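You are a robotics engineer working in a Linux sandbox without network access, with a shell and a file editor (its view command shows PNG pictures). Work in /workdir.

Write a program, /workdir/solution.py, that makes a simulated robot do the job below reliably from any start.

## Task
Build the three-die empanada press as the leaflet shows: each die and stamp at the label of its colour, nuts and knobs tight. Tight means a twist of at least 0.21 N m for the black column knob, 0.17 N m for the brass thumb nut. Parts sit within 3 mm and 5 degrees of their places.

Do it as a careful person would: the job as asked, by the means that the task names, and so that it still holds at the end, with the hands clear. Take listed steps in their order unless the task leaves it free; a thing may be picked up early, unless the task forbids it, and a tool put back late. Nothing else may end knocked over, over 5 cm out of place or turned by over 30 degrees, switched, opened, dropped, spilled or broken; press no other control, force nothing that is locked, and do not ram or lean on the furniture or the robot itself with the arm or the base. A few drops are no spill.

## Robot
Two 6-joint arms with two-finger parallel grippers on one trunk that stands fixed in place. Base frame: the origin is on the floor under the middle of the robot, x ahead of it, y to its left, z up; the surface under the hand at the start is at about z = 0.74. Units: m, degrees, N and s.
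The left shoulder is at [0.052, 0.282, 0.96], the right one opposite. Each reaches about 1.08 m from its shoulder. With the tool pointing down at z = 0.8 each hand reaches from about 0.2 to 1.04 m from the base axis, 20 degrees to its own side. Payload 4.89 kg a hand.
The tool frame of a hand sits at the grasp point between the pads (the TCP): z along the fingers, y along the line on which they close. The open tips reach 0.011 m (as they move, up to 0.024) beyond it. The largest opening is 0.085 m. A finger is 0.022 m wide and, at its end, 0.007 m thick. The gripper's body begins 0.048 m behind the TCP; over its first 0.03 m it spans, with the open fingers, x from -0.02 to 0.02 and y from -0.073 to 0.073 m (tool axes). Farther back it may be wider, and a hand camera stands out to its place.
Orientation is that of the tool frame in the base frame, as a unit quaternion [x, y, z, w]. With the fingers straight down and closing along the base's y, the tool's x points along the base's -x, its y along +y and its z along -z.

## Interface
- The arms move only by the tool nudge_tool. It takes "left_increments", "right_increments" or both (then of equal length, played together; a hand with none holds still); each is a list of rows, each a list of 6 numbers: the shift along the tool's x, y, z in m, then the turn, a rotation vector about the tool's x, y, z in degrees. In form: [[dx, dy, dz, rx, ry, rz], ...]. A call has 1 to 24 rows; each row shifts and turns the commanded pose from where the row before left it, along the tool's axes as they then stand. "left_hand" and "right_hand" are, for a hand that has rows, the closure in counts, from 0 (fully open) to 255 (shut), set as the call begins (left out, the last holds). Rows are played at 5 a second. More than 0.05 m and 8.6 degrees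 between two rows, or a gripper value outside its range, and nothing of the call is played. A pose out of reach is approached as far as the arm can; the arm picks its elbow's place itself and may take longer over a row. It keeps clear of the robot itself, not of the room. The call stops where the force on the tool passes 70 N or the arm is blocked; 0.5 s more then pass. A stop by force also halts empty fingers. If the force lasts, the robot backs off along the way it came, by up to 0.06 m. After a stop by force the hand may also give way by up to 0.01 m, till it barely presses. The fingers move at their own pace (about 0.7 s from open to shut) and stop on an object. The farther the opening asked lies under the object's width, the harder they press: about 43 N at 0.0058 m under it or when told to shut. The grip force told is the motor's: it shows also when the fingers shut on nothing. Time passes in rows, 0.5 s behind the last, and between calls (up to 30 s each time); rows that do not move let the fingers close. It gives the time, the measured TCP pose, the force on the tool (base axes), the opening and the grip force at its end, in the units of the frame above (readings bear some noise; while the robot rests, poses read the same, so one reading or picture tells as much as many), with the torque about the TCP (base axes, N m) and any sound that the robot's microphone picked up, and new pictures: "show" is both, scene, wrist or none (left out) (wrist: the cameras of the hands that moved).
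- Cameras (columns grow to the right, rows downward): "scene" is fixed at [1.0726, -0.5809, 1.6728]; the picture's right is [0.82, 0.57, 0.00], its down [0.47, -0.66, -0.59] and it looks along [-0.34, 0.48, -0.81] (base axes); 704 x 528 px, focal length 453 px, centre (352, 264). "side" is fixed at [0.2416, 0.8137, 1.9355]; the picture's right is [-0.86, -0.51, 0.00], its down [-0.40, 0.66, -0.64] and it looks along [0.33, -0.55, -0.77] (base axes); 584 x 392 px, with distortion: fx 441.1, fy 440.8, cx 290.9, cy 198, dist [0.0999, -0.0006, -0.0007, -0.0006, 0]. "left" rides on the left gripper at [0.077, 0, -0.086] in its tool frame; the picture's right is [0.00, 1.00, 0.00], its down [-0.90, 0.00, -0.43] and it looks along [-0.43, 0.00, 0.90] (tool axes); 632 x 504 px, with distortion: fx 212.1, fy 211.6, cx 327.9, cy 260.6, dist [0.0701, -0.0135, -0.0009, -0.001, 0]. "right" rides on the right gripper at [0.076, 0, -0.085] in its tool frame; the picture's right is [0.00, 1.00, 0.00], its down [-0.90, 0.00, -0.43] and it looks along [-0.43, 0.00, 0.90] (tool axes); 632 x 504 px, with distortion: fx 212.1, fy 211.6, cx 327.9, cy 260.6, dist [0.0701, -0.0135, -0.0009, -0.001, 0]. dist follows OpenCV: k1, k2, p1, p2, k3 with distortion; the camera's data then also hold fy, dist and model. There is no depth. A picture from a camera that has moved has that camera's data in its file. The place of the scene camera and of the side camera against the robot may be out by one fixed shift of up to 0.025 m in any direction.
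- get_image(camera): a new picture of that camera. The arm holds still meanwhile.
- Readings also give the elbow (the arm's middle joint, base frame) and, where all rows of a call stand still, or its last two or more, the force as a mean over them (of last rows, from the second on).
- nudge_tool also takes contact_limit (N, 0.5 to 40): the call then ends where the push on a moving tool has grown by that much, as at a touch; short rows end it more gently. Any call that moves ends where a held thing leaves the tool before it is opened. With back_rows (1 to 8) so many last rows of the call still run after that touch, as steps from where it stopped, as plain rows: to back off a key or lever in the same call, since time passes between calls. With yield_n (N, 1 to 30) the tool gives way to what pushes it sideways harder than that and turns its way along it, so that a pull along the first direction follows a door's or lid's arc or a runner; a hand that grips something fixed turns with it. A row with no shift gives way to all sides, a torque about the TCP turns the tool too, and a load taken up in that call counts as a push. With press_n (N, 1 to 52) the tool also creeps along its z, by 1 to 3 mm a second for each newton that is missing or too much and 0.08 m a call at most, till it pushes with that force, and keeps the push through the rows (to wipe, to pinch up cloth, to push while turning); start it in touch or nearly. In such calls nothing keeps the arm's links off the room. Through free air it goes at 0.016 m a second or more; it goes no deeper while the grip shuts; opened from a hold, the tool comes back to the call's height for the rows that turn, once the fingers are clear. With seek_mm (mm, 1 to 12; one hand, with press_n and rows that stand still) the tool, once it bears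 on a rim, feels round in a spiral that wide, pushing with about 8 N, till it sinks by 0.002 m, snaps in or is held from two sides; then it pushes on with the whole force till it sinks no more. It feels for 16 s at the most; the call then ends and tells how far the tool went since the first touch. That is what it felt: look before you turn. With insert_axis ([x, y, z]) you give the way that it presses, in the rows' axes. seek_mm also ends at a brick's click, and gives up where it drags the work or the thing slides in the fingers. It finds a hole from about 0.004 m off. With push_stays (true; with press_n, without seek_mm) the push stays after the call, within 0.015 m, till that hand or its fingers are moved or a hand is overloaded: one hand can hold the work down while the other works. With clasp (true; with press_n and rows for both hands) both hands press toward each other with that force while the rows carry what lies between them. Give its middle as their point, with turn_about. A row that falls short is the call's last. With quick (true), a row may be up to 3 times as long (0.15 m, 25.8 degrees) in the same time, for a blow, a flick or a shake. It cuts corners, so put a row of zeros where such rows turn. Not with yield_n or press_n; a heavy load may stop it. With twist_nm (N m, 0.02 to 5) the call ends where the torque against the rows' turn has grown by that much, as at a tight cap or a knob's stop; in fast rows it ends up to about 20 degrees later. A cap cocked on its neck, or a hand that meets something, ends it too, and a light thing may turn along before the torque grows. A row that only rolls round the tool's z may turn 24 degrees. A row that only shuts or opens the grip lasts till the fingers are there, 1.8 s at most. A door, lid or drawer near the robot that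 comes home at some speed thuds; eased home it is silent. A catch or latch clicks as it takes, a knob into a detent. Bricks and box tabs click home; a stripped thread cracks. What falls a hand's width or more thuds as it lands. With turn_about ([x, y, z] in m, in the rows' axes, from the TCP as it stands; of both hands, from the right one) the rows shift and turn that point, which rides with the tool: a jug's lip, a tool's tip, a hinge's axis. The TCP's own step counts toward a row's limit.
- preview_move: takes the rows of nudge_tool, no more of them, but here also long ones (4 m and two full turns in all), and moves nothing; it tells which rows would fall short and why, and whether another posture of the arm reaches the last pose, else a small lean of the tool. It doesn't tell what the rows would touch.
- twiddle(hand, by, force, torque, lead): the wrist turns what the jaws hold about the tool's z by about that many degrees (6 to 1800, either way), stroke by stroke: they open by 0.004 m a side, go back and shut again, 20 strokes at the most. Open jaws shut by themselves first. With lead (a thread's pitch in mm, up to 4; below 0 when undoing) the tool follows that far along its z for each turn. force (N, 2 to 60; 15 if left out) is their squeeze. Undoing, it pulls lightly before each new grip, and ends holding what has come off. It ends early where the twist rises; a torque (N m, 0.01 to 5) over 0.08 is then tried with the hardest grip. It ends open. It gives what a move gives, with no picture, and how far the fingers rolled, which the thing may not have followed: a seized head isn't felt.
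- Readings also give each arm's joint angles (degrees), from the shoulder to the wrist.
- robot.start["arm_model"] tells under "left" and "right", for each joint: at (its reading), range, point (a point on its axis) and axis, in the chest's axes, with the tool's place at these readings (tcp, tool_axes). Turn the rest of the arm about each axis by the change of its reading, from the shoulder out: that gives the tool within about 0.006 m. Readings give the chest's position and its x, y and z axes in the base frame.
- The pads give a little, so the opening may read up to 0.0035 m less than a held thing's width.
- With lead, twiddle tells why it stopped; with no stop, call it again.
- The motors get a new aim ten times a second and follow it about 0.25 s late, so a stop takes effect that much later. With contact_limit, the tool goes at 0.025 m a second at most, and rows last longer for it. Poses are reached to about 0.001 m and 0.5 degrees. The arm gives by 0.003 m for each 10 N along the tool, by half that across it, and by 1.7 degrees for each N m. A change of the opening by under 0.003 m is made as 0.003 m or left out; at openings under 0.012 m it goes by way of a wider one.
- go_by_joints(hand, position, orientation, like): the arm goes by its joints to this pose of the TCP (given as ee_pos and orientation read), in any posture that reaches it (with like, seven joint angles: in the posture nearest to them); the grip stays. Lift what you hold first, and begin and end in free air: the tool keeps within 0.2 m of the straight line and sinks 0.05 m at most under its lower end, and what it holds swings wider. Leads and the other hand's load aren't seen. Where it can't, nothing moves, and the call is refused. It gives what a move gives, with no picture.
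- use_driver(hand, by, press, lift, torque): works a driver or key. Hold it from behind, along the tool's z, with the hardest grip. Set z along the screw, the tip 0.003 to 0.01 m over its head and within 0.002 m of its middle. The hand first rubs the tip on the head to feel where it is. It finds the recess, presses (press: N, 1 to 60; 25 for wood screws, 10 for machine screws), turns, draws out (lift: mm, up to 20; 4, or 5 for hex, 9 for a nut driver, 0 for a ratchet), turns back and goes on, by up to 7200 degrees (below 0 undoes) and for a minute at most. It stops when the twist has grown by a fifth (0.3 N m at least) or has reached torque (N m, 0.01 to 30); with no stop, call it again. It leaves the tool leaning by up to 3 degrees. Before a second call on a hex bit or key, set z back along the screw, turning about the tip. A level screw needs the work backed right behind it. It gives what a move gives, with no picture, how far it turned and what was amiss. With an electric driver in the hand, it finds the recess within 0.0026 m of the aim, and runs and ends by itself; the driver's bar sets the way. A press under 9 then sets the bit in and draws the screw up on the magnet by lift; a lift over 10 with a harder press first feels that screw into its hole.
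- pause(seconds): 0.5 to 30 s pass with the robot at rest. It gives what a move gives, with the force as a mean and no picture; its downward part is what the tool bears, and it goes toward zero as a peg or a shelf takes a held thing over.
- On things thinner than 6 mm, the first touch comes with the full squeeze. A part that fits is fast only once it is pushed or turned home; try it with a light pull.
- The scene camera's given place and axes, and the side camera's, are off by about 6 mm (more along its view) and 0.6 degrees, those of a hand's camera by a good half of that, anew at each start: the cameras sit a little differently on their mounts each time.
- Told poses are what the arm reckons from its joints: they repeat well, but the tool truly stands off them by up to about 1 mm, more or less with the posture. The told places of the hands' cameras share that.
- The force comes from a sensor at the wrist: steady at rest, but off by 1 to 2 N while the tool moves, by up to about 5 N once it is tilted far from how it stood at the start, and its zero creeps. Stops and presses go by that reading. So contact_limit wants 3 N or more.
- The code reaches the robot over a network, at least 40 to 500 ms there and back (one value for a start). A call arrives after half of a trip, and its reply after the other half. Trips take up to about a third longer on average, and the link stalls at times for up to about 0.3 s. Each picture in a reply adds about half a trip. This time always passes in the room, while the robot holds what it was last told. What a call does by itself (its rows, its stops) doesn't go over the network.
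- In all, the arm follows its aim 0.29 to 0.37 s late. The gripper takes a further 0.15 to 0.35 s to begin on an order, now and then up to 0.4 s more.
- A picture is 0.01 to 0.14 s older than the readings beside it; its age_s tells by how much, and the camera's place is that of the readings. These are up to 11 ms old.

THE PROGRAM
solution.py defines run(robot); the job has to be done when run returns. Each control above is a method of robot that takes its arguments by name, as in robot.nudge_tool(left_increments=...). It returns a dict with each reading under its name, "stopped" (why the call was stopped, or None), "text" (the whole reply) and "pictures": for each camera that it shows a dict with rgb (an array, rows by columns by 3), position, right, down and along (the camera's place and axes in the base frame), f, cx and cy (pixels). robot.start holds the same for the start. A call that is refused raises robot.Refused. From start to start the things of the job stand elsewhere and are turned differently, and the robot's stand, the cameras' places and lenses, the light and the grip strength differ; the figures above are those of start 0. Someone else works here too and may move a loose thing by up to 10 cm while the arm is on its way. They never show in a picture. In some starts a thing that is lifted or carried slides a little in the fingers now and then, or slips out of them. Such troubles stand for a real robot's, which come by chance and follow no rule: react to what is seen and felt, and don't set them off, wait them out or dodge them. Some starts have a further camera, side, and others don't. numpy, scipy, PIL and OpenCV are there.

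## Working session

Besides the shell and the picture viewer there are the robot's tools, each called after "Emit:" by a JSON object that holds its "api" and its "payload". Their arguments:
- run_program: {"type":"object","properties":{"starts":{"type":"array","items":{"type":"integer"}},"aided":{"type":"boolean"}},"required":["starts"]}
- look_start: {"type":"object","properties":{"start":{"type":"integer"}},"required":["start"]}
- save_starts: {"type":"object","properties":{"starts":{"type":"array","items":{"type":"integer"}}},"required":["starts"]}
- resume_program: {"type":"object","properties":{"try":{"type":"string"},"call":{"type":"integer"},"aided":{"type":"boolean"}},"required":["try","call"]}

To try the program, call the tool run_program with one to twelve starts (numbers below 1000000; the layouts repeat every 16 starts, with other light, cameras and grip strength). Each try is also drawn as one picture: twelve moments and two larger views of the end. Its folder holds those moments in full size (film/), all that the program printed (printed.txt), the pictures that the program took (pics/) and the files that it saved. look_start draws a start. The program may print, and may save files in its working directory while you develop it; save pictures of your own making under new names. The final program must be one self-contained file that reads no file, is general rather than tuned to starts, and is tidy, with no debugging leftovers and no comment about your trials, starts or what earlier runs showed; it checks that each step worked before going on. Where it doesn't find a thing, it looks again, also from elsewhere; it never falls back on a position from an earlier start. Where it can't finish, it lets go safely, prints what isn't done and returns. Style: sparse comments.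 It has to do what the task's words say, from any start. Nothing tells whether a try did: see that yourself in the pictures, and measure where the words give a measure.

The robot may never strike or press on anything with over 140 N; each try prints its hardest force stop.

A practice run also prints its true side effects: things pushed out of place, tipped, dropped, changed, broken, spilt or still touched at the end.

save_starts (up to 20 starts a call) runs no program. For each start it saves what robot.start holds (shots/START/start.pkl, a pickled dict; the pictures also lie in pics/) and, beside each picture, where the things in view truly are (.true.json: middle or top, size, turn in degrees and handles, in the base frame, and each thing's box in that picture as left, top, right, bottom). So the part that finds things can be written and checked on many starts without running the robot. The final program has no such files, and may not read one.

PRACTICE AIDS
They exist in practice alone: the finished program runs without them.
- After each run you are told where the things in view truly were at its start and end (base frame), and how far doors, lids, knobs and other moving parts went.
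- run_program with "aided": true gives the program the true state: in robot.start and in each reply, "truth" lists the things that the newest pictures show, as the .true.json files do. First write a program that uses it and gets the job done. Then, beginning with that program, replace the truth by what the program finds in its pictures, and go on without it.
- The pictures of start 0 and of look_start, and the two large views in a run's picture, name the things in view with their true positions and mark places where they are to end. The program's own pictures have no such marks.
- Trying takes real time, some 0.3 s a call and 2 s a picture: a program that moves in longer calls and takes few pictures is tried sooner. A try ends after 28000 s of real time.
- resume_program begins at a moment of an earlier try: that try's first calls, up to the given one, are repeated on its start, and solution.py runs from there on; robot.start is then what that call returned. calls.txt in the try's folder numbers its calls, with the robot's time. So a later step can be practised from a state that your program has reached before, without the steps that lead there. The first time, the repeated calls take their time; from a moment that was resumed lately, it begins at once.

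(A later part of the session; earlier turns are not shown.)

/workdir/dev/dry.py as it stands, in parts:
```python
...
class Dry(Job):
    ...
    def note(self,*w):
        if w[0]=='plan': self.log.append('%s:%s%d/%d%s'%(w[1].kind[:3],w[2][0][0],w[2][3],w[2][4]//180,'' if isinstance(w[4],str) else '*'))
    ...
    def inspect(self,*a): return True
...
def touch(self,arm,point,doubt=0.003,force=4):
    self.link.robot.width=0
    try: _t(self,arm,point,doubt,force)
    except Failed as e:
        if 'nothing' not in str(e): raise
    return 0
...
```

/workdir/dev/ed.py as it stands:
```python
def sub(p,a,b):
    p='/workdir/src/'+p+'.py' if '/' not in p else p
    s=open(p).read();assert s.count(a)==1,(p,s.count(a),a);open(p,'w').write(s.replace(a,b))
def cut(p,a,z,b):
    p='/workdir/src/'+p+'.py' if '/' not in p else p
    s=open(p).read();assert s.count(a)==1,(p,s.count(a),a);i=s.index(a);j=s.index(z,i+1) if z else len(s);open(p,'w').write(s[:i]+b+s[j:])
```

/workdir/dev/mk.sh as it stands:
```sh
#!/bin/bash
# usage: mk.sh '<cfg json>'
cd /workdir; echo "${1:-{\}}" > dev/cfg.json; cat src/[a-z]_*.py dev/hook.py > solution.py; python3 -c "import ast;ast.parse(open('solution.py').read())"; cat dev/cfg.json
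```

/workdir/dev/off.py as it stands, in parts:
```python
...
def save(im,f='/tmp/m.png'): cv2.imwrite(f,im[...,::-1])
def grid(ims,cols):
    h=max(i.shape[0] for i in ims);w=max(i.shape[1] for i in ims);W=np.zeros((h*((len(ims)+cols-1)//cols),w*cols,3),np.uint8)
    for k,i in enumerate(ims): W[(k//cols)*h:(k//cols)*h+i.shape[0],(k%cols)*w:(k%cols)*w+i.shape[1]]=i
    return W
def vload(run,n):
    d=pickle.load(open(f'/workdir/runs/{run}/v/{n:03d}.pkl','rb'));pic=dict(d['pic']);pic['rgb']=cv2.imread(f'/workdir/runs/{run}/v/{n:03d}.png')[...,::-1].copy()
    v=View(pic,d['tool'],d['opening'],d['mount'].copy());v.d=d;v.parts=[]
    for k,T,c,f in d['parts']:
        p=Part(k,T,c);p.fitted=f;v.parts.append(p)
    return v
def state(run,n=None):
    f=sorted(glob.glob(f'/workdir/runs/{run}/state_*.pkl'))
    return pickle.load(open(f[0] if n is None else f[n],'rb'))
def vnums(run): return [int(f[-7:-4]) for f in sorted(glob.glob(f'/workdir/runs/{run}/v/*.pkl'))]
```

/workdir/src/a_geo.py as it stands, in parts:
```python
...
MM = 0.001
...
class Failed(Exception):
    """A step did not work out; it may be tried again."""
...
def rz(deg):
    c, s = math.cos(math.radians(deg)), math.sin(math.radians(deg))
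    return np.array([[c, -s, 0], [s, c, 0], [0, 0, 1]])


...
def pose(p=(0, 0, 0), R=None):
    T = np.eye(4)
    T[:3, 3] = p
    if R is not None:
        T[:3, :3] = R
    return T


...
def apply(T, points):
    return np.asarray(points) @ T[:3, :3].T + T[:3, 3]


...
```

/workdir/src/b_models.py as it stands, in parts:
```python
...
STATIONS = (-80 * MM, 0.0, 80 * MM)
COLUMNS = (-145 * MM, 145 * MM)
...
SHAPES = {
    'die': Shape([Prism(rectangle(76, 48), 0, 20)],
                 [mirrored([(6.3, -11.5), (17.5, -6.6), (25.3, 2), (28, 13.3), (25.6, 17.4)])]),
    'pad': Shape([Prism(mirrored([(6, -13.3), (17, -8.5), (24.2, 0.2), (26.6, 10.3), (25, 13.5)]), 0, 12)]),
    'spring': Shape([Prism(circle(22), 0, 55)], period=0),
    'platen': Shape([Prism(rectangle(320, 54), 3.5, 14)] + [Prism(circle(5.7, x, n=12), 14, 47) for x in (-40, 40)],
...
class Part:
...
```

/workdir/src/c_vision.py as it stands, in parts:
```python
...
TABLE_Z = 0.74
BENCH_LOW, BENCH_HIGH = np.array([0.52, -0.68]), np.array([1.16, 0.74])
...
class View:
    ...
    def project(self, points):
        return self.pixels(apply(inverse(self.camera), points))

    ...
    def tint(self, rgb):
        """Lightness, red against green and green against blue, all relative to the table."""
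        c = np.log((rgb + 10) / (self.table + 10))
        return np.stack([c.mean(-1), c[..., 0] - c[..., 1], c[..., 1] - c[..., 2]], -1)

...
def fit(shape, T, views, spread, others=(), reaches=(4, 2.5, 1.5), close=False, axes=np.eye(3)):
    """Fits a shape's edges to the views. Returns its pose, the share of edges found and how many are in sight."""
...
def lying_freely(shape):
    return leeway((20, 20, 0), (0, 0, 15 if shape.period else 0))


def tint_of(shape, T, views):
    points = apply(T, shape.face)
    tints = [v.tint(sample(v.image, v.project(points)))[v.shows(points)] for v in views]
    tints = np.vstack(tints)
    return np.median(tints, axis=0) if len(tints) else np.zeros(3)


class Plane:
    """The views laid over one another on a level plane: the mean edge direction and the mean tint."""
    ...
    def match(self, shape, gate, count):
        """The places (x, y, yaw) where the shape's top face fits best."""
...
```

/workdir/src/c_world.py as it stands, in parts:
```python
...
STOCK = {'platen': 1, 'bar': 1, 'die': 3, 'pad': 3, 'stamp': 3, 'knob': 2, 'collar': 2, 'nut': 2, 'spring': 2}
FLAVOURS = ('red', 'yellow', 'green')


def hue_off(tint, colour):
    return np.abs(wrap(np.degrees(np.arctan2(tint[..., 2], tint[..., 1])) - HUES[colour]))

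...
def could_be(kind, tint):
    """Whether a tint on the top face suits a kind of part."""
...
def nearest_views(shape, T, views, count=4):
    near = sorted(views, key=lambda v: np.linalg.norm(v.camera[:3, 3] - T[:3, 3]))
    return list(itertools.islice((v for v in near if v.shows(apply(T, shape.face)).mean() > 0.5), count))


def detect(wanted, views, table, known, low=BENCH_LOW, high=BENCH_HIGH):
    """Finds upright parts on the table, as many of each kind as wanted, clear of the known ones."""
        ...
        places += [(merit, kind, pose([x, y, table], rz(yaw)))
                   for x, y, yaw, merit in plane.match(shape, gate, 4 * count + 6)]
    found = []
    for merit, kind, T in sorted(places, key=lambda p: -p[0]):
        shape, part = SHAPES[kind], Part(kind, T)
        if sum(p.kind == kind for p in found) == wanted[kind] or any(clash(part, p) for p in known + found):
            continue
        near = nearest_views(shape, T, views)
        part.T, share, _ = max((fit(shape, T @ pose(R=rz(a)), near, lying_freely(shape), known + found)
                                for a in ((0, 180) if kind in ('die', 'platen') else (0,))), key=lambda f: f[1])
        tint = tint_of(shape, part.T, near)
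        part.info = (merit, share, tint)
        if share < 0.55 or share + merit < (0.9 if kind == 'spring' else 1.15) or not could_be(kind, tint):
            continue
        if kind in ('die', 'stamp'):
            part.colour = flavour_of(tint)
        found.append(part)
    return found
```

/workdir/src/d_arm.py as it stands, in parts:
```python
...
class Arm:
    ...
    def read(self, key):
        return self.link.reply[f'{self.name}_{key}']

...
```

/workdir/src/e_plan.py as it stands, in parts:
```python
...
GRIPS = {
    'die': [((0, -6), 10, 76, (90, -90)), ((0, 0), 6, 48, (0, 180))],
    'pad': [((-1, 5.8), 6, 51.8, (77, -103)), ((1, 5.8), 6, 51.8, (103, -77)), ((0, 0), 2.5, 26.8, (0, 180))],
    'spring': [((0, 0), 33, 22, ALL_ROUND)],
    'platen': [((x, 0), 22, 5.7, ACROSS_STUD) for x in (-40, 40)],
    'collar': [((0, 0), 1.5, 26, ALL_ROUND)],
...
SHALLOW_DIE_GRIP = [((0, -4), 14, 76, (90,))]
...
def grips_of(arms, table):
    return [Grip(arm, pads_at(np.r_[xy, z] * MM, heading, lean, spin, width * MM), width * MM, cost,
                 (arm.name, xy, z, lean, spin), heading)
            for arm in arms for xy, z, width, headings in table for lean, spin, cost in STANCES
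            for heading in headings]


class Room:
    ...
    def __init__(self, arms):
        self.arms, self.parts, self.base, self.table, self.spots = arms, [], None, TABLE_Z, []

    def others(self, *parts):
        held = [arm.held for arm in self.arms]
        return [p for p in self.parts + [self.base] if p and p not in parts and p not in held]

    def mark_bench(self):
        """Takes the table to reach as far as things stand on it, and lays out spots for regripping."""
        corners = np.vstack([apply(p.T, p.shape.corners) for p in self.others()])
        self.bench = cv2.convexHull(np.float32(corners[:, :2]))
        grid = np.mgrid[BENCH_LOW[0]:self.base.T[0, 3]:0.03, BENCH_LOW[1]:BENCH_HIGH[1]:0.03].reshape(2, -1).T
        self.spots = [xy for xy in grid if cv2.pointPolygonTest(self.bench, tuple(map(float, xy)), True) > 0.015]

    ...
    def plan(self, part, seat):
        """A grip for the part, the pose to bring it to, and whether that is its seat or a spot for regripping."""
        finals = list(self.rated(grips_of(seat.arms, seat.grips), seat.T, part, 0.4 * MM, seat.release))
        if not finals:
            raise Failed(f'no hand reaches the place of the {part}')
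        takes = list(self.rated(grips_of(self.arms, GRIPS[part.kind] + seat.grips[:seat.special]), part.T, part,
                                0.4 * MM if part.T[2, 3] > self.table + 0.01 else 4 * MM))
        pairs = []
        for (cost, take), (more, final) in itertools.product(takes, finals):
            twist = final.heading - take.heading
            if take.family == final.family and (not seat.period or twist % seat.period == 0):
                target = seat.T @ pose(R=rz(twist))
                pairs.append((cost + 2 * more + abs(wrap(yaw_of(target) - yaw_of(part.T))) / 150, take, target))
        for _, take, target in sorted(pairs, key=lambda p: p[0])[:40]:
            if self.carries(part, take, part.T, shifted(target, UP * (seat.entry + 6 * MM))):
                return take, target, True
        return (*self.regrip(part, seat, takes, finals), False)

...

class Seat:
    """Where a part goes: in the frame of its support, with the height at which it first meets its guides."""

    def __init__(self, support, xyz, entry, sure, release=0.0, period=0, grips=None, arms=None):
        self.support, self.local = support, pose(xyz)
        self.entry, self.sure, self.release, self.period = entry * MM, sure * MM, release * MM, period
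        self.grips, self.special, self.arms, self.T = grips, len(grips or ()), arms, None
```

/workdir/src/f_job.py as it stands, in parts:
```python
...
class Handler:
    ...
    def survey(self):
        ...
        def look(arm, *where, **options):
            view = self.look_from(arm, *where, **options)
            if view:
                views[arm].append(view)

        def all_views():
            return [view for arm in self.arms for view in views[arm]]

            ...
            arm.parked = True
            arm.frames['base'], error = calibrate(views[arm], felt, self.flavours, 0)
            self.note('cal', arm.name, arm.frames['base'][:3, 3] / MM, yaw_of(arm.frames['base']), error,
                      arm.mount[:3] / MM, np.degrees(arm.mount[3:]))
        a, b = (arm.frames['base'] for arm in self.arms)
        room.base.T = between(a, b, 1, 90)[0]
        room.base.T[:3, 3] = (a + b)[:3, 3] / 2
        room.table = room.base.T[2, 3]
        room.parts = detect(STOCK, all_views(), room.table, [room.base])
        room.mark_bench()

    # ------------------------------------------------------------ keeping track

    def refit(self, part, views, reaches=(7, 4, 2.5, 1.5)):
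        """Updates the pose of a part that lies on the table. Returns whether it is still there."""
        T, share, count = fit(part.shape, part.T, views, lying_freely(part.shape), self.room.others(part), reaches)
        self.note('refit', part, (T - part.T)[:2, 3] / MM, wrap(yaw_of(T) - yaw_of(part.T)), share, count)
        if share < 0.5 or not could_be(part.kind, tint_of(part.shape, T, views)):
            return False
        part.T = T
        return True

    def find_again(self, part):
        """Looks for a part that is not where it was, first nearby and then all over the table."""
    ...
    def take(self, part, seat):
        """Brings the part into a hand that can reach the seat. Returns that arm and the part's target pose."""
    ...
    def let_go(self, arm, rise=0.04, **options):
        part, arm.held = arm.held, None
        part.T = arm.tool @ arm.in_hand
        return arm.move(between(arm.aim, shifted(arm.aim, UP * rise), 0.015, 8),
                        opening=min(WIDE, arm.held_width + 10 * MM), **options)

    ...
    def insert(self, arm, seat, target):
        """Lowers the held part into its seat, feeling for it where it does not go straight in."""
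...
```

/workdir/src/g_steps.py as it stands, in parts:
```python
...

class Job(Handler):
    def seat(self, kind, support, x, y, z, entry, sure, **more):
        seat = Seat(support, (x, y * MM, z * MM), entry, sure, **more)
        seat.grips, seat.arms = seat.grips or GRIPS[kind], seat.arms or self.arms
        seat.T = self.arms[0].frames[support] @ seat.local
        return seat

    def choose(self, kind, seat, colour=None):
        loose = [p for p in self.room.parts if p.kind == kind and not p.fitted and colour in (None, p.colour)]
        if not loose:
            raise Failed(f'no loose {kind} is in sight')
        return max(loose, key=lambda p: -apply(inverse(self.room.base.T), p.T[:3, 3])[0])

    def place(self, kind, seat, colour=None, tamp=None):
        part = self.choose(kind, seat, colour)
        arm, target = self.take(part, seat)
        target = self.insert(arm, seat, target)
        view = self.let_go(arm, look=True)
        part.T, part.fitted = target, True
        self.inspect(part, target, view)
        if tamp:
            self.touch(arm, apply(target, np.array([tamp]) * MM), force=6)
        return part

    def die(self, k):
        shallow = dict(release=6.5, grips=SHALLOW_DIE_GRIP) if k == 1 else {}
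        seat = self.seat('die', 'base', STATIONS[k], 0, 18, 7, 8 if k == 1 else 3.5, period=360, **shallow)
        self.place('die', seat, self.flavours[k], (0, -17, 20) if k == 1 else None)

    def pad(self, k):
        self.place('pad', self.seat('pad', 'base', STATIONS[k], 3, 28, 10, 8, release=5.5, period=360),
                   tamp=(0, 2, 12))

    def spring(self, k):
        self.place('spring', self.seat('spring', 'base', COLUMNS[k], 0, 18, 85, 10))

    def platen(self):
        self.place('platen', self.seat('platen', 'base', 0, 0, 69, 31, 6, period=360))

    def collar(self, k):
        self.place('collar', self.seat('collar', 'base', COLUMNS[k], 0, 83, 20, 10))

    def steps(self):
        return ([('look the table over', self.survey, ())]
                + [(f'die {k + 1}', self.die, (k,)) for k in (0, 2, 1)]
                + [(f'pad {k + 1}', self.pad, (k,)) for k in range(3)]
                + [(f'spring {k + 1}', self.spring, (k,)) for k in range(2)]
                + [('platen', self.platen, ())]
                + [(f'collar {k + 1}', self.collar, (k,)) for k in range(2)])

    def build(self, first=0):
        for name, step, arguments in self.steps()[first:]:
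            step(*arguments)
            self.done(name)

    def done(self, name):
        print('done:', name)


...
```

Emit:
{"api": "run_program", "payload": {"starts": [0,14,2,13]}}

```text
start 0: the program ran to its end; ended at 182 s after 52 calls; force stops 0; side effects: none; picture: runs/014_start0/film.png
truly, at the start (base frame, m): red empanada die middle [0.641, 0.282, 0.75], turned 66.0 degrees; ejector pad middle [0.69, 0.385, 0.746], turned -113.0 degrees; red flavour stamp middle [0.678, -0.203, 0.757], turned -96.0 degrees; yellow empanada die middle [0.819, 0.201, 0.75], turned -90.0 degrees; ejector pad middle [0.664, 0.489, 0.746], turned -178.0 degrees; yellow flavour stamp middle [0.661, -0.132, 0.757], turned -109.0 degrees; green empanada die middle [0.866, 0.427, 0.75], turned -62.0 degrees; ejector pad middle [0.829, 0.059, 0.746], turned -105.0 degrees; green flavour stamp middle [0.684, -0.329, 0.757], turned -7.0 degrees; crimping platen middle [0.733, 0.043, 0.763], turned -92.0 degrees; blue clamp bar middle [0.908, 0.304, 0.745], turned -9.0 degrees; return spring middle [0.791, 0.45, 0.767], turned 59.0 degrees; stop collar middle [0.879, -0.502, 0.744], turned 31.0 degrees; return spring middle [0.648, 0.539, 0.767], turned -130.0 degrees; stop collar middle [0.65, -0.412, 0.744], turned -113.0 degrees; black column knob middle [0.873, -0.345, 0.751], turned 14.0 degrees
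truly, at the end (base frame, m): red empanada die middle [0.93, 0.11, 0.768], turned -91.0 degrees; ejector pad middle [0.69, 0.385, 0.746], turned -113.0 degrees; red flavour stamp middle [0.678, -0.203, 0.757], turned -96.0 degrees; yellow empanada die middle [0.819, 0.201, 0.75], turned -90.0 degrees; ejector pad middle [0.664, 0.489, 0.746], turned -178.0 degrees; yellow flavour stamp middle [0.661, -0.132, 0.757], turned -109.0 degrees; green empanada die middle [0.93, -0.05, 0.768], turned -90.0 degrees; ejector pad middle [0.829, 0.059, 0.746], turned -105.0 degrees; green flavour stamp middle [0.684, -0.329, 0.757], turned -7.0 degrees; crimping platen middle [0.733, 0.043, 0.763], turned -92.0 degrees; blue clamp bar middle [0.908, 0.304, 0.745], turned -9.0 degrees; return spring middle [0.791, 0.45, 0.767], turned 59.0 degrees; stop collar middle [0.879, -0.502, 0.744], turned 31.0 degrees; return spring middle [0.648, 0.539, 0.767], turned -130.0 degrees; stop collar middle [0.65, -0.412, 0.744], turned -113.0 degrees; black column knob middle [0.873, -0.345, 0.751], turned 14.0 degrees
         ~~~~~~~~~~~~~~^^^^^^^^^^^^
  File "solution.py", line 951, in plan
    raise Failed(f'no hand reaches the place of the {part}')
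<run_path>.Failed: no hand reaches the place of the yellow die

start 14: the program ran to its end; ended at 277 s after 100 calls; force stops 0; side effects: none; picture: runs/014_start14/film.png
truly, at the start (base frame, m): red empanada die middle [0.737, 0.329, 0.75], turned -68.0 degrees; ejector pad middle [0.862, 0.32, 0.746], turned -123.0 degrees; red flavour stamp middle [0.842, -0.209, 0.757], turned -147.0 degrees; yellow empanada die middle [0.961, 0.392, 0.75], turned -109.0 degrees; ejector pad middle [0.916, 0.132, 0.746], turned -147.0 degrees; yellow flavour stamp middle [0.731, -0.18, 0.757], turned -12.0 degrees; green empanada die middle [0.795, 0.442, 0.75], turned 34.0 degrees; ejector pad middle [0.938, 0.51, 0.746], turned -32.0 degrees; green flavour stamp middle [0.734, -0.234, 0.757], turned 120.0 degrees; crimping platen middle [0.732, 0.092, 0.763], turned -93.0 degrees; blue clamp bar middle [0.891, -0.013, 0.745], turned -90.0 degrees; return spring middle [0.84, 0.522, 0.767], turned -79.0 degrees; stop collar middle [0.955, -0.251, 0.744], turned 169.0 degrees; return spring middle [0.717, 0.484, 0.767], turned -90.0 degrees; stop collar middle [0.945, -0.188, 0.744], turned -13.0 degrees; black column knob middle [0.908, -0.302, 0.751], turned -102.0 degrees
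truly, at the end (base frame, m): red empanada die middle [1.03, 0.16, 0.768], turned -90.0 degrees; ejector pad middle [1.033, 0.079, 0.773], turned -88.0 degrees; red flavour stamp middle [0.842, -0.209, 0.757], turned -147.0 degrees; yellow empanada die middle [1.031, 0.08, 0.768], turned -90.0 degrees; ejector pad middle [1.033, -0.001, 0.773], turned -90.0 degrees; yellow flavour stamp middle [0.731, -0.18, 0.757], turned -12.0 degrees; green empanada die middle [1.03, -0.001, 0.768], turned -90.0 degrees; ejector pad middle [1.032, 0.16, 0.773], turned -89.0 degrees; green flavour stamp middle [0.734, -0.234, 0.757], turned 120.0 degrees; crimping platen middle [0.732, 0.092, 0.763], turned -93.0 degrees; blue clamp bar middle [0.891, -0.013, 0.745], turned -90.0 degrees; return spring middle [0.84, 0.522, 0.767], turned -79.0 degrees; stop collar middle [0.955, -0.251, 0.744], turned 169.0 degrees; return spring middle [1.031, 0.225, 0.785], turned -105.0 degrees; stop collar middle [0.945, -0.188, 0.744], turned -13.0 degrees; black column knob middle [0.908, -0.302, 0.751], turned -102.0 degrees
ne 1298, in place
    part = self.choose(kind, seat, colour)
  File "solution.py", line 1294, in choose
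    raise Failed(f'no loose {kind} is in sight')
<run_path>.Failed: no loose spring is in sight

start 2: the program ran to its end; ended at 256 s after 74 calls; force stops 0; side effects: none; picture: runs/014_start2/film.png
truly, at the start (base frame, m): red empanada die middle [0.71, 0.379, 0.75], turned -85.0 degrees; ejector pad middle [0.998, 0.494, 0.746], turned 146.0 degrees; red flavour stamp middle [0.7, -0.102, 0.757], turned 65.0 degrees; yellow empanada die middle [0.797, 0.254, 0.75], turned -55.0 degrees; ejector pad middle [0.677, 0.604, 0.746], turned -78.0 degrees; yellow flavour stamp middle [0.707, -0.047, 0.757], turned 177.0 degrees; green empanada die middle [0.853, 0.362, 0.75], turned -39.0 degrees; ejector pad middle [0.695, 0.483, 0.746], turned -58.0 degrees; green flavour stamp middle [0.792, -0.235, 0.757], turned -144.0 degrees; crimping platen middle [0.686, 0.158, 0.763], turned -90.0 degrees; blue clamp bar middle [0.872, -0.02, 0.745], turned -104.0 degrees; return spring middle [0.646, 0.541, 0.767], turned -13.0 degrees; stop collar middle [0.758, 0.017, 0.744], turned 25.0 degrees; return spring middle [0.903, 0.258, 0.767], turned -19.0 degrees; stop collar middle [0.898, -0.241, 0.744], turned -106.0 degrees; black column knob middle [0.872, -0.339, 0.751], turned 153.0 degrees
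truly, at the end (base frame, m): red empanada die middle [0.98, 0.209, 0.768], turned -90.0 degrees; ejector pad middle [0.998, 0.494, 0.746], turned 146.0 degrees; red flavour stamp middle [0.7, -0.102, 0.757], turned 65.0 degrees; yellow empanada die middle [0.98, 0.13, 0.768], turned -90.0 degrees; ejector pad middle [0.677, 0.604, 0.746], turned -78.0 degrees; yellow flavour stamp middle [0.707, -0.047, 0.757], turned 177.0 degrees; green empanada die middle [0.98, 0.049, 0.768], turned -90.0 degrees; ejector pad middle [0.695, 0.483, 0.746], turned -58.0 degrees; green flavour stamp middle [0.792, -0.235, 0.757], turned -144.0 degrees; crimping platen middle [0.686, 0.158, 0.763], turned -90.0 degrees; blue clamp bar middle [0.872, -0.02, 0.745], turned -104.0 degrees; return spring middle [0.646, 0.541, 0.767], turned -13.0 degrees; stop collar middle [0.758, 0.017, 0.744], turned 25.0 degrees; return spring middle [0.903, 0.258, 0.767], turned -19.0 degrees; stop collar middle [0.898, -0.241, 0.744], turned -106.0 degrees; black column knob middle [0.872, -0.339, 0.751], turned 153.0 degrees
self.take(part, seat)
                  ~~~~~~~~~^^^^^^^^^^^^
  File "solution.py", line 1183, in take
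    raise Failed(f'the {part} could not be taken')
<run_path>.Failed: the pad could not be taken

start 13: the program ran to its end; ended at 162 s after 47 calls; force stops 0; side effects: none; picture: runs/014_start13/film.png
truly, at the start (base frame, m): red empanada die middle [0.716, 0.121, 0.75], turned 150.0 degrees; ejector pad middle [1.014, 0.201, 0.746], turned 98.0 degrees; red flavour stamp middle [0.681, -0.309, 0.757], turned -100.0 degrees; yellow empanada die middle [0.83, 0.127, 0.75], turned 76.0 degrees; ejector pad middle [0.672, 0.394, 0.746], turned 17.0 degrees; yellow flavour stamp middle [0.759, -0.382, 0.757], turned -86.0 degrees; green empanada die middle [0.862, 0.322, 0.75], turned -68.0 degrees; ejector pad middle [0.637, 0.213, 0.746], turned -102.0 degrees; green flavour stamp middle [0.749, -0.469, 0.757], turned -34.0 degrees; crimping platen middle [0.652, -0.105, 0.763], turned -88.0 degrees; blue clamp bar middle [0.759, -0.108, 0.745], turned 84.0 degrees; return spring middle [0.836, 0.025, 0.767], turned 24.0 degrees; stop collar middle [0.777, -0.293, 0.744], turned 82.0 degrees; return spring middle [0.827, 0.433, 0.767], turned 91.0 degrees; stop collar middle [0.644, -0.502, 0.744], turned -176.0 degrees; black column knob middle [0.661, -0.42, 0.751], turned -66.0 degrees
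truly, at the end (base frame, m): red empanada die middle [0.93, 0.009, 0.768], turned -90.0 degrees; ejector pad middle [1.014, 0.201, 0.746], turned 98.0 degrees; red flavour stamp middle [0.681, -0.309, 0.757], turned -100.0 degrees; yellow empanada die middle [0.83, 0.127, 0.75], turned 76.0 degrees; ejector pad middle [0.672, 0.394, 0.746], turned 17.0 degrees; yellow flavour stamp middle [0.759, -0.382, 0.757], turned -86.0 degrees; green empanada die middle [0.929, -0.15, 0.768], turned -90.0 degrees; ejector pad middle [0.637, 0.213, 0.746], turned -102.0 degrees; green flavour stamp middle [0.749, -0.469, 0.757], turned -34.0 degrees; crimping platen middle [0.652, -0.105, 0.763], turned -88.0 degrees; blue clamp bar middle [0.759, -0.108, 0.745], turned 84.0 degrees; return spring middle [0.836, 0.025, 0.767], turned 24.0 degrees; stop collar middle [0.777, -0.293, 0.744], turned 82.0 degrees; return spring middle [0.827, 0.433, 0.767], turned 91.0 degrees; stop collar middle [0.644, -0.502, 0.744], turned -176.0 degrees; black column knob middle [0.661, -0.42, 0.751], turned -66.0 degrees
         ~~~~~~~~~~~~~~^^^^^^^^^^^^
  File "solution.py", line 951, in plan
    raise Failed(f'no hand reaches the place of the {part}')
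<run_path>.Failed: no hand reaches the place of the yellow die
```

```bash
cd /workdir; for s in 14; do echo == $s; grep -v '^  \|^Trace' runs/014_start$s/log.txt | cut -c1-150; done; echo; grep -v '^  \|^Trace' runs/014_start2/log.txt | tail -22 | cut -c1-150;  grep 'cal\|touch' runs/014_start{0,13,2}/log.txt
```

```text
== 14
11 34 touch -0.77 [-2.4 -0.4 0.9]
12 35 rough [1028 77.7 740.4] -0.77
14 42 cal left [1029 77.6 739.6] -90.09 0.20 [-0.1 -1.1 7.5] [-0.41 0.15 -0.44]
20 62 touch -1.30 [1.5 1.5 1.4]
21 62 rough [1028 78.1 740.2] -1.30
23 70 cal right [1029 78 738.9] -90.20 0.24 [-3.7 -1.4 -3.2] [-0.13 -0.17 -0.1]
23 70 DONE look the table over cpu 21
23 70 plan red die (left,(0,-6),10,47,0) 90 direct
24 91 refit red die [1.142 -0.053] -0.07 0.90 121
27 97 grasp red die [-0.13 -0.11 -0.83] 76.20 [-3.5 0.7 0.2]
29 104 hold red die [0.28 -0.63 0.5] [0.1 0.1 0.02] 0.83 105
31 105 aim [-0.65 0.2 0.29]
32 107 down 0.19 [0.049 -0.086] [-2 0.3 3.6]
33 109 inspect red die [0.28 -0.1 -0.57] 0.11 -0.02 0.90 121
33 109 DONE die 1 cpu 21
33 109 plan green die (left,(0,-6),10,52,180) 90 direct
34 114 refit green die [1.3 -0.5] -0.29 0.83 121
37 119 grasp green die [-0.31 0.13 -0.29] 76.20 [-1.2 2.7 1]
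39 126 hold green die [-0.93 0.54 0.21] [0.1 1.6 -0] 0.87 105
40 127 aim [0.19 0.12 0.79]
41 129 down -0.01 [0.094 -0.622] [-2.6 -0.3 3.2]
42 131 inspect green die [0.07 -0.62 -0.44] 1.16 0.19 0.94 121
42 131 DONE die 3 cpu 21
42 131 plan yellow die (left,(0,-4),14,47,0) 90 direct
43 137 refit yellow die [0.661 -0.289] 0.02 0.95 121
46 143 grasp yellow die [-0.82 -0.44 -0.13] 76.20 [-2.2 -1.6 0.4]
48 149 hold yellow die [-0.25 -0.46 -0.01] [0.21 0.39 0.05] 0.75 111
50 151 aim [-0.36 -0.03 0.22]
51 152 down 6.72 [-0.065 -0.222] [-2.8 -0.5 -0.7]
52 155 inspect yellow die [0.27 -0.37 -0.32] 0.16 -0.40 0.84 121
54 161 touch -0.27 [-1.9 -0.8 1.1]
55 162 DONE die 2 cpu 22
55 162 plan pad (left,(1,5.80),6,45,180) 103 direct
56 167 refit pad [0.755 -0.776] 0.35 0.98 36
59 172 grasp pad [-0 0.25 0.04] 52.40 [-2.9 2.7 0.4]
60 178 hold pad [-0.7 0.6 1.3] [-0.01 -0.06 -0.58] 0.90 31
61 178 aim [0.35 0.01 0.37]
62 180 down 5.47 [0.149 -0.092] [-2.8 0.5 -0.1]
63 182 inspect pad [-1.3 -0.2 0.5] 0.30 0.55 0.99 36
65 188 touch -1.20 [-3 0.4 1.1]
66 189 DONE pad 1 cpu 23
66 189 plan pad (left,(-1,5.80),6,47,0) 77 direct
67 195 refit pad [0.197 0.116] 0.35 0.76 60
70 201 grasp pad [0.07 0.18 0.4] 52.40 [-0.7 -3.4 2.1]
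71 205 hold pad [2.2 -0.1 -0.2] [0.2 -2.2 -1.6] 0.77 50
73 207 aim [0.53 0.1 0.36]
74 209 down 7.38 [0.821 -0.229] [-1.3 -1.3 2.8]
75    ! the left tool went since the first touch: [0.003, -0.0005, -0.0039] | stopped in row 2 (left hand): it sank and bears again, or is held from t
75 215 seek 3.47 [3.4 -0.8] [-2 -0.8 7.6]
76 217 inspect pad [-0.5 -0.4 -1.5] 0.46 1.08 0.94 38
78 223 touch -1.36 [-2.4 -1.3 1.2]
79 224 DONE pad 2 cpu 24
79 224 plan pad (left,(-1,5.80),6,47,0) 77 direct
80 229 refit pad [0.326 -0.077] -0.03 0.78 60
83 235 grasp pad [0.3 -0.2 -1.1] 52.40 [0 -3.6 1.3]
84 239 hold pad [-0.07 -0.2 0.19] [-0.1 -0.2 -1.5] 0.61 51
86 241 aim [-0.15 0.39 -0.05]
87 243 down 6.05 [-0.028 0.705] [-2.3 -0.9 0.5]
88 245 inspect pad [-0.3 -0.3 -1.3] 0.97 0.21 0.94 38
90 251 touch -1.46 [-1.6 -1.8 1.3]
91 252 DONE pad 3 cpu 24
91 252 plan spring (left,(0,0),33,45,180) 30 direct
92 257 refit spring [0.584 -0.54] 0.00 0.91 46
95 263 grasp spring [0.05 0.32 0.42] 22.40 [-3.3 1.7 0.2]
96 268 hold spring [-0.9 0.34 -0.01] [-0.09 0.39 -0] 0.86 35
98 270 aim [-0.3 1.1 0.2]
99 275 down -0.44 [0.853 0.691] [-2.4 0.7 2.9]
100 277 inspect spring [2.6 1.4 0.5] 2.50 -0.03 0.78 44
100 277 DONE spring 1 cpu 25
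<run_path>.Failed: no loose spring is in sight

60 185 plan pad (left,(-1,5.80),6,35,180) -103 [0.76 0.4]
61 191 refit pad [0.042 0.069] 0.31 0.97 36
62 195 found pad [0.678 0.604] (0.89,0.92,[0.3 0.07 0.09])
62 195 plan pad (left,(-1,5.80),6,35,180) -103 [0.76 0.4]
63 201 refit pad [-0.381 0.298] 0.07 0.97 36
64 205 found pad [0.678 0.604] (0.89,0.92,[0.3 0.07 0.08])
64 205 plan pad (left,(-1,5.80),6,35,180) -103 [0.76 0.4]
65 211 refit pad [-0.071 -0.027] 0.01 0.97 36
66 215 found pad [0.678 0.604] (0.89,0.93,[0.3 0.07 0.09])
66 215 plan pad (left,(-1,5.80),6,35,180) -103 [0.76 0.4]
67 221 refit pad [-0.281 -0.342] -0.01 0.96 36
68 225 found pad [0.678 0.604] (0.89,0.92,[0.3 0.07 0.09])
68 225 plan pad (left,(-1,5.80),6,35,180) -103 [0.76 0.4]
69 231 refit pad [-0.119 -0.528] -0.16 0.96 36
70 235 found pad [0.678 0.604] (0.89,0.90,[0.3 0.07 0.09])
70 235 plan pad (left,(-1,5.80),6,35,180) -103 [0.76 0.4]
71 241 refit pad [-0.193 -0.01] 0.62 0.96 36
72 246 found pad [0.678 0.604] (0.90,0.90,[0.3 0.07 0.09])
72 246 plan pad (left,(-1,5.80),6,35,180) -103 [0.76 0.4]
73 251 refit pad [-0.14 0.101] 0.31 0.97 36
74 256 found pad [0.678 0.604] (0.89,0.92,[0.3 0.07 0.09])
<run_path>.Failed: the pad could not be taken
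runs/014_start0/log.txt:11 38 touch -0.91 [0.1 1.5 1.3]
runs/014_start0/log.txt:14 47 cal left [929.6 29.9 739.5] -90.06 0.17 [-1.3 -0.5 3.7] [0.15 0.04 -0.24]
runs/014_start0/log.txt:21 71 touch -0.15 [1.7 -0.2 2.2]
runs/014_start0/log.txt:24 80 cal right [931.5 29.8 739.7] -90.08 0.19 [-2.2 -0 -8.2] [0.23 0.06 0.16]
runs/014_start0/log.txt:Traceback (most recent call last):
runs/014_start13/log.txt:11 37 touch -1.27 [0.3 0.3 0.9]
runs/014_start13/log.txt:14 46 cal left [929.6 -70.7 739] -89.98 0.17 [-1 -1.2 5.8] [0.01 -0.18 0.19]
runs/014_start13/log.txt:21 68 touch -1.11 [0.4 2.4 3.8]
runs/014_start13/log.txt:24 77 cal right [928.8 -71.2 739.3] -90.12 0.16 [1.3 -1 3.7] [0.22 -0.09 0.27]
runs/014_start13/log.txt:Traceback (most recent call last):
runs/014_start2/log.txt:11 35 touch 0.04 [0.3 -0.6 0.4]
runs/014_start2/log.txt:14 43 cal left [980.6 129.3 740.1] -90.05 0.14 [-0.3 -1.8 2.2] [-0.18 -0.25 0.25]
runs/014_start2/log.txt:21 66 touch -0.30 [2.4 -1.3 -0.9]
runs/014_start2/log.txt:24 74 cal right [979.8 128.9 739.9] -90.02 0.16 [-2.2 2.8 -1.7] [-0.35 0.1 0.01]
runs/014_start2/log.txt:56 172 touch -0.14 [-0.4 -1.4 -0.3]
runs/014_start2/log.txt:Traceback (most recent call last):
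```

```bash
cd /workdir/dev; cat > /tmp/r.py <<'E'
exec(open('off.py').read())
run='014_start14';st=state(run)
vs=[vload(run,n) for n in vnums(run) if n<=st['n']]
for v in vs: v.mount[:]=st['arms'][v.d['arm']=='right']['mount']
print([(p['kind'],p['T'][:2,3].round(3),np.round(p['info'][:2],2)) for p in st['parts'] if p['kind']=='spring'])
sh=SHAPES['spring'];ims=[]
pl=Plane(vs,0.74+0.055,BENCH_LOW,BENCH_HIGH)
for xy in ((0.84,0.522),(0.717,0.484)):
    T=pose([*xy,0.7393]);near=nearest_views(sh,T,vs)
    print(fit(sh,T,near,lying_freely(sh))[1:],tint_of(sh,T,near),[np.round(fit(sh,T,[v],lying_freely(sh))[1],2) for v in near])
    c=((np.array(xy)-BENCH_LOW)/pl.CELL).astype(int)
    g=np.zeros(pl.seen.shape,bool);g[c[1]-4:c[1]+5,c[0]-4:c[0]+5]=1
    print(pl.match(sh,g,1),cv2.blur(could_be('spring',pl.tint).astype(np.float32),(7,7))[c[1],c[0]],pl.tint[c[1],c[0]])
    for v in near:
        u=v.project(apply(T,sh.centre)[None])[0].astype(int);im=cv2.getRectSubPix(v.rgb,(80,80),tuple(map(float,u)));ims.append(cv2.resize(im,None,fx=3,fy=3,interpolation=cv2.INTER_CUBIC))
v=vload('014_start2',61);print(v.table);ims.append(cv2.resize(v.rgb,(240,191)))
p=[p for p in v.parts if p.kind=='pad' and p.T[1,3]>0.58][0];print(tint_of(p.shape,p.T,[v]))
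save(grid(ims,5))
E
python3 /tmp/r.py
```

```text
[('spring', array([0.715, 0.483]), array([0.54, 0.77]))]
(0.8134776047744464, 206) [-0.3604427   0.03844743  0.02045822] [np.float64(0.81), np.float64(0.84), np.float64(0.85), np.float64(0.76)]
[(np.float64(0.8332), np.float64(0.5188), np.float64(0.0), np.float64(0.5593337217966715))] 1.0 [-0.40232164  0.04277653  0.02063426]
(0.7859367594762141, 205) [-0.6322791   0.05011953  0.02315368] [np.float64(0.88), np.float64(0.78), np.float64(0.74), np.float64(0.77)]
[(np.float64(0.7162000000000001), np.float64(0.48460000000000003), np.float64(0.0), np.float64(0.5570306777954102))] 1.0 [-0.8255467   0.06422947  0.02587642]
[168.13307 169.83965 173.40176]
[-0.02303755  0.10920644  0.13842843]
```

View /tmp/m.png

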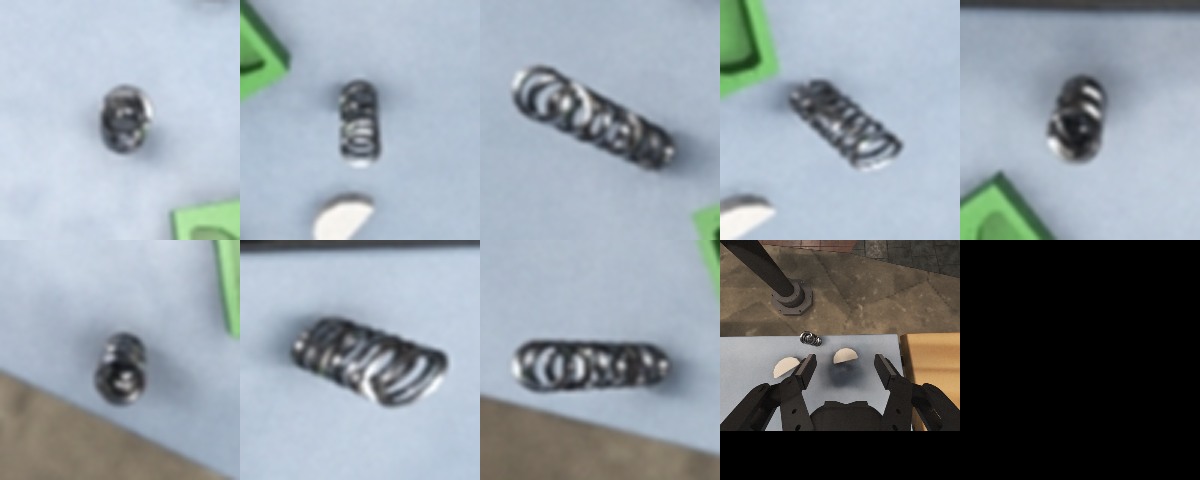

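```bash
cd /workdir/dev; cat > /tmp/r.py <<'E'
exec(open('off.py').read())
run='014_start14';st=state(run)
vs=[vload(run,n) for n in vnums(run) if n<=st['n']]
for v in vs: v.mount[:]=st['arms'][v.d['arm']=='right']['mount']
base=Part('base',st['base']);base.fitted=True
_f=fit
def fit(shape,T,*a,**k):
    r=_f(shape,T,*a,**k)
    if shape is SHAPES['spring'] or np.linalg.norm(T[:2,3]-[0.84,0.522])<0.04: print([k for k in SHAPES if SHAPES[k] is shape],T[:2,3].round(3),r[0][:2,3].round(3),r[1:])
    return r
f=detect(STOCK,vs,st['table'],[base])
print([(str(p),p.T[:2,3].round(2).tolist(),np.round(p.info[:2],2).tolist()) for p in f])
ground = Plane(vs, st['table'], BENCH_LOW, BENCH_HIGH)
plain = (np.hypot(ground.tint[..., 1], ground.tint[..., 2]) < 0.13) & (np.abs(ground.tint[..., 0] + 0.2) < 0.55)
seen = cv2.blur(ground.seen.astype(np.float32), (61, 61))
on = cv2.blur((plain & ground.seen).astype(np.float32), (61, 61))/(seen+1e-6)
c=((np.array([0.84,0.522])-BENCH_LOW)/Plane.CELL).astype(int);print(on[c[1],c[0]])
pl=Plane(vs,st['table']+0.055,BENCH_LOW,BENCH_HIGH);print(cv2.blur(np.abs(pl.edge), (21, 21))[c[1],c[0]])
E
python3 /tmp/r.py
```

```text
['spring'] [0.831 0.519] [0.832 0.519] (0.46170362212623245, 205)
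['spring'] [0.714 0.481] [0.715 0.483] (0.7720425668926725, 206)
['spring'] [ 0.761 -0.199] [ 0.764 -0.199] (0.2627719768907247, 140)
['spring'] [ 0.93  -0.243] [ 0.931 -0.242] (0.19638344606798355, 206)
[('yellow stamp', [0.73, -0.18], [0.96, 0.86]), ('green stamp', [0.73, -0.23], [0.93, 0.87]), ('pad', [0.91, 0.13], [0.93, 0.84]), ('pad', [0.86, 0.32], [0.93, 0.86]), ('nut', [0.78, -0.2], [0.92, 0.83]), ('collar', [0.95, -0.25], [0.9, 0.79]), ('red stamp', [0.84, -0.21], [0.9, 0.83]), ('collar', [0.94, -0.19], [0.89, 0.78]), ('pad', [0.94, 0.51], [0.88, 0.88]), ('nut', [0.83, -0.02], [0.86, 0.83]), ('yellow die', [0.96, 0.39], [0.85, 0.91]), ('green die', [0.79, 0.44], [0.85, 0.89]), ('red die', [0.74, 0.33], [0.82, 0.9]), ('knob', [0.84, -0.27], [0.81, 0.8]), ('knob', [0.91, -0.3], [0.77, 0.79]), ('bar', [0.89, -0.01], [0.76, 0.74]), ('platen', [0.73, 0.09], [0.75, 0.71]), ('spring', [0.72, 0.48], [0.54, 0.77])]
0.9201819
0.4074959
```

```bash
cd /workdir; python3 - <<'E'
exec(open('dev/ed.py').read())
sub('c_world',"""        part.T, share, _ = max((fit(shape, T @ pose(R=rz(a)), near, lying_freely(shape), known + found)
                                for a in ((0, 180) if kind in ('die', 'platen') else (0,))), key=lambda f: f[1])
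""","""        part.T, share, _ = max((fit(shape, T @ seed, near, lying_freely(shape), known + found)
                                for seed in SEEDS.get(kind, [pose()])), key=lambda f: f[1])
""")
sub('c_world',"""FLAVOURS = ('red', 'yellow', 'green')
""","""FLAVOURS = ('red', 'yellow', 'green')
# Where a fit may start from, against the place that the top face suggests.
SEEDS = {'die': [pose(), pose(R=rz(180))], 'platen': [pose(), pose(R=rz(180))],
         'spring': [pose()] + [pose(7 * MM * rz(a)[:, 0]) for a in range(0, 360, 60)]}
""")
sub('e_plan',"""        self.arms, self.parts, self.base, self.table, self.spots = arms, [], None, TABLE_Z, []
""","""        self.arms, self.parts, self.base, self.table = arms, [], None, TABLE_Z
        self.bench, self.spots = None, []
""")
cut('e_plan','class Seat:',None,'''class Seat:
    """Where a part goes. All heights (mm) are above the seat: where the part meets its guides (entry),
    where it is surely in them (sure), and where the fingers have to let go of it (release)."""

    def __init__(self, room, kind, support, xyz, entry, sure, release=0.0, period=0, grips=None):
        self.kind, self.support, self.local = kind, support, pose(xyz)
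        self.T = room.base.T @ self.local
        self.entry, self.sure, self.release, self.period = entry * MM, sure * MM, release * MM, period
        self.grips, self.extra_grips = grips or GRIPS[kind], grips or []
''')
sub('e_plan',"grips_of(seat.arms, seat.grips)","grips_of(self.arms, seat.grips)")
sub('e_plan',"GRIPS[part.kind] + seat.grips[:seat.special]","GRIPS[part.kind] + seat.extra_grips")
sub('f_job',"if share < 0.5 or not could_be(part.kind, tint_of(part.shape, T, views)):","if share < 0.5 or (share < 0.75 and not could_be(part.kind, tint_of(part.shape, T, views))):")
sub('f_job',"""        room.parts = detect(STOCK, all_views(), room.table, [room.base])
        room.mark_bench()
""","""        room.parts = detect(STOCK, all_views(), room.table, [room.base])
        for x, y in ((0.62, 0.33), (0.82, 0.42), (0.66, 0.08), (0.62, 0.55)):
            missing = self.missing()
            if not missing:
                break
            self.note('missing', missing)
            for arm in self.arms:
                look(arm, [x, 0.03 + y * arm.side, 0.93], 10 * arm.side, 35, 180)
            room.parts += detect(missing, all_views(), room.table, room.others())
        room.mark_bench()

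    def missing(self):
        left = {kind: count - sum(p.kind == kind for p in self.room.parts) for kind, count in STOCK.items()}
        return {kind: count for kind, count in left.items() if count}
""")
cut('g_steps','class Job','def run','''class Job(Handler):
    def seat(self, kind, support, x, y, z, **more):
        return Seat(self.room, kind, support, (x, y * MM, z * MM), **more)

    def choose(self, kind, colour=None):
        loose = [p for p in self.room.parts if p.kind == kind and not p.fitted and colour in (None, p.colour)]
        if not loose:
            raise Failed(f'no loose {kind} is in sight')
        return max(loose, key=lambda p: p.T[1, 3])

    def place(self, seat, colour=None, tamp=None):
        part = self.choose(seat.kind, colour)
        arm, planned = self.take(part, seat)
        target = self.insert(arm, seat, planned)
        view = self.let_go(arm, look=True)
        part.T, part.fitted = planned, True
        self.inspect(part, target, view)
        if tamp:
            self.touch(arm, apply(target, np.array([tamp]) * MM), force=6)
        return part

    def die(self, k):
        if k == 1:
            seat = self.seat('die', 'base', STATIONS[k], 0, 18, entry=7, sure=8, release=6.5, period=360,
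                             grips=SHALLOW_DIE_GRIP)
            self.place(seat, self.flavours[k], tamp=(0, -17, 20))
        else:
            self.place(self.seat('die', 'base', STATIONS[k], 0, 18, entry=7, sure=3.5, period=360), self.flavours[k])

    def pad(self, k):
        seat = self.seat('pad', 'base', STATIONS[k], 2.8, 27, entry=11, sure=9, release=6.5, period=360)
        self.place(seat, tamp=(0, 2, 12))

    def spring(self, k):
        self.place(self.seat('spring', 'base', COLUMNS[k], 0, 18, entry=85, sure=10))

    def platen(self):
        self.place(self.seat('platen', 'base', 0, 0, 69, entry=34, sure=6, period=360))

    def collar(self, k):
        self.place(self.seat('collar', 'base', COLUMNS[k], 0, 83, entry=20, sure=10))

    def knob(self, k):
        self.place(self.seat('knob', 'base', COLUMNS[k], 0, 99, entry=4, sure=2.2))

    def steps(self):
        return ([('look the table over', self.survey, ())]
                + [(f'die {k + 1}', self.die, (k,)) for k in (0, 2, 1)]
                + [(f'pad {k + 1}', self.pad, (k,)) for k in range(3)]
                + [(f'spring {k + 1}', self.spring, (k,)) for k in range(2)]
                + [('platen', self.platen, ())]
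                + [(f'collar {k + 1}', self.collar, (k,)) for k in range(2)]
                + [(f'knob {k + 1}', self.knob, (k,)) for k in range(1)])

    def build(self, first=0):
        for name, step, arguments in self.steps()[first:]:
            step(*arguments)
            self.done(name)

    def done(self, name):
        print('done:', name)


''')
E
cd dev; python3 dry.py 0 14; ./mk.sh '{}'
```

```text
0 8s rows 1005 calls 129 die:l45/1 die:l35/1* die:r45/1 die:r45/1 pad:l22/1 pad:l15/0 pad:r35/1 spr:l45/1 spr:l45/1 pla:l45/1 col:l45/1 col:r45/1 kno:r45/1
14 6s rows 912 calls 117 die:l47/0 die:l52/1 die:l47/0 pad:l45/1 pad:l47/0 pad:l47/0 spr:l45/1 spr:l52/1 pla:l45/1 col:l52/1 col:r45/1 kno:l45/1
{}
```

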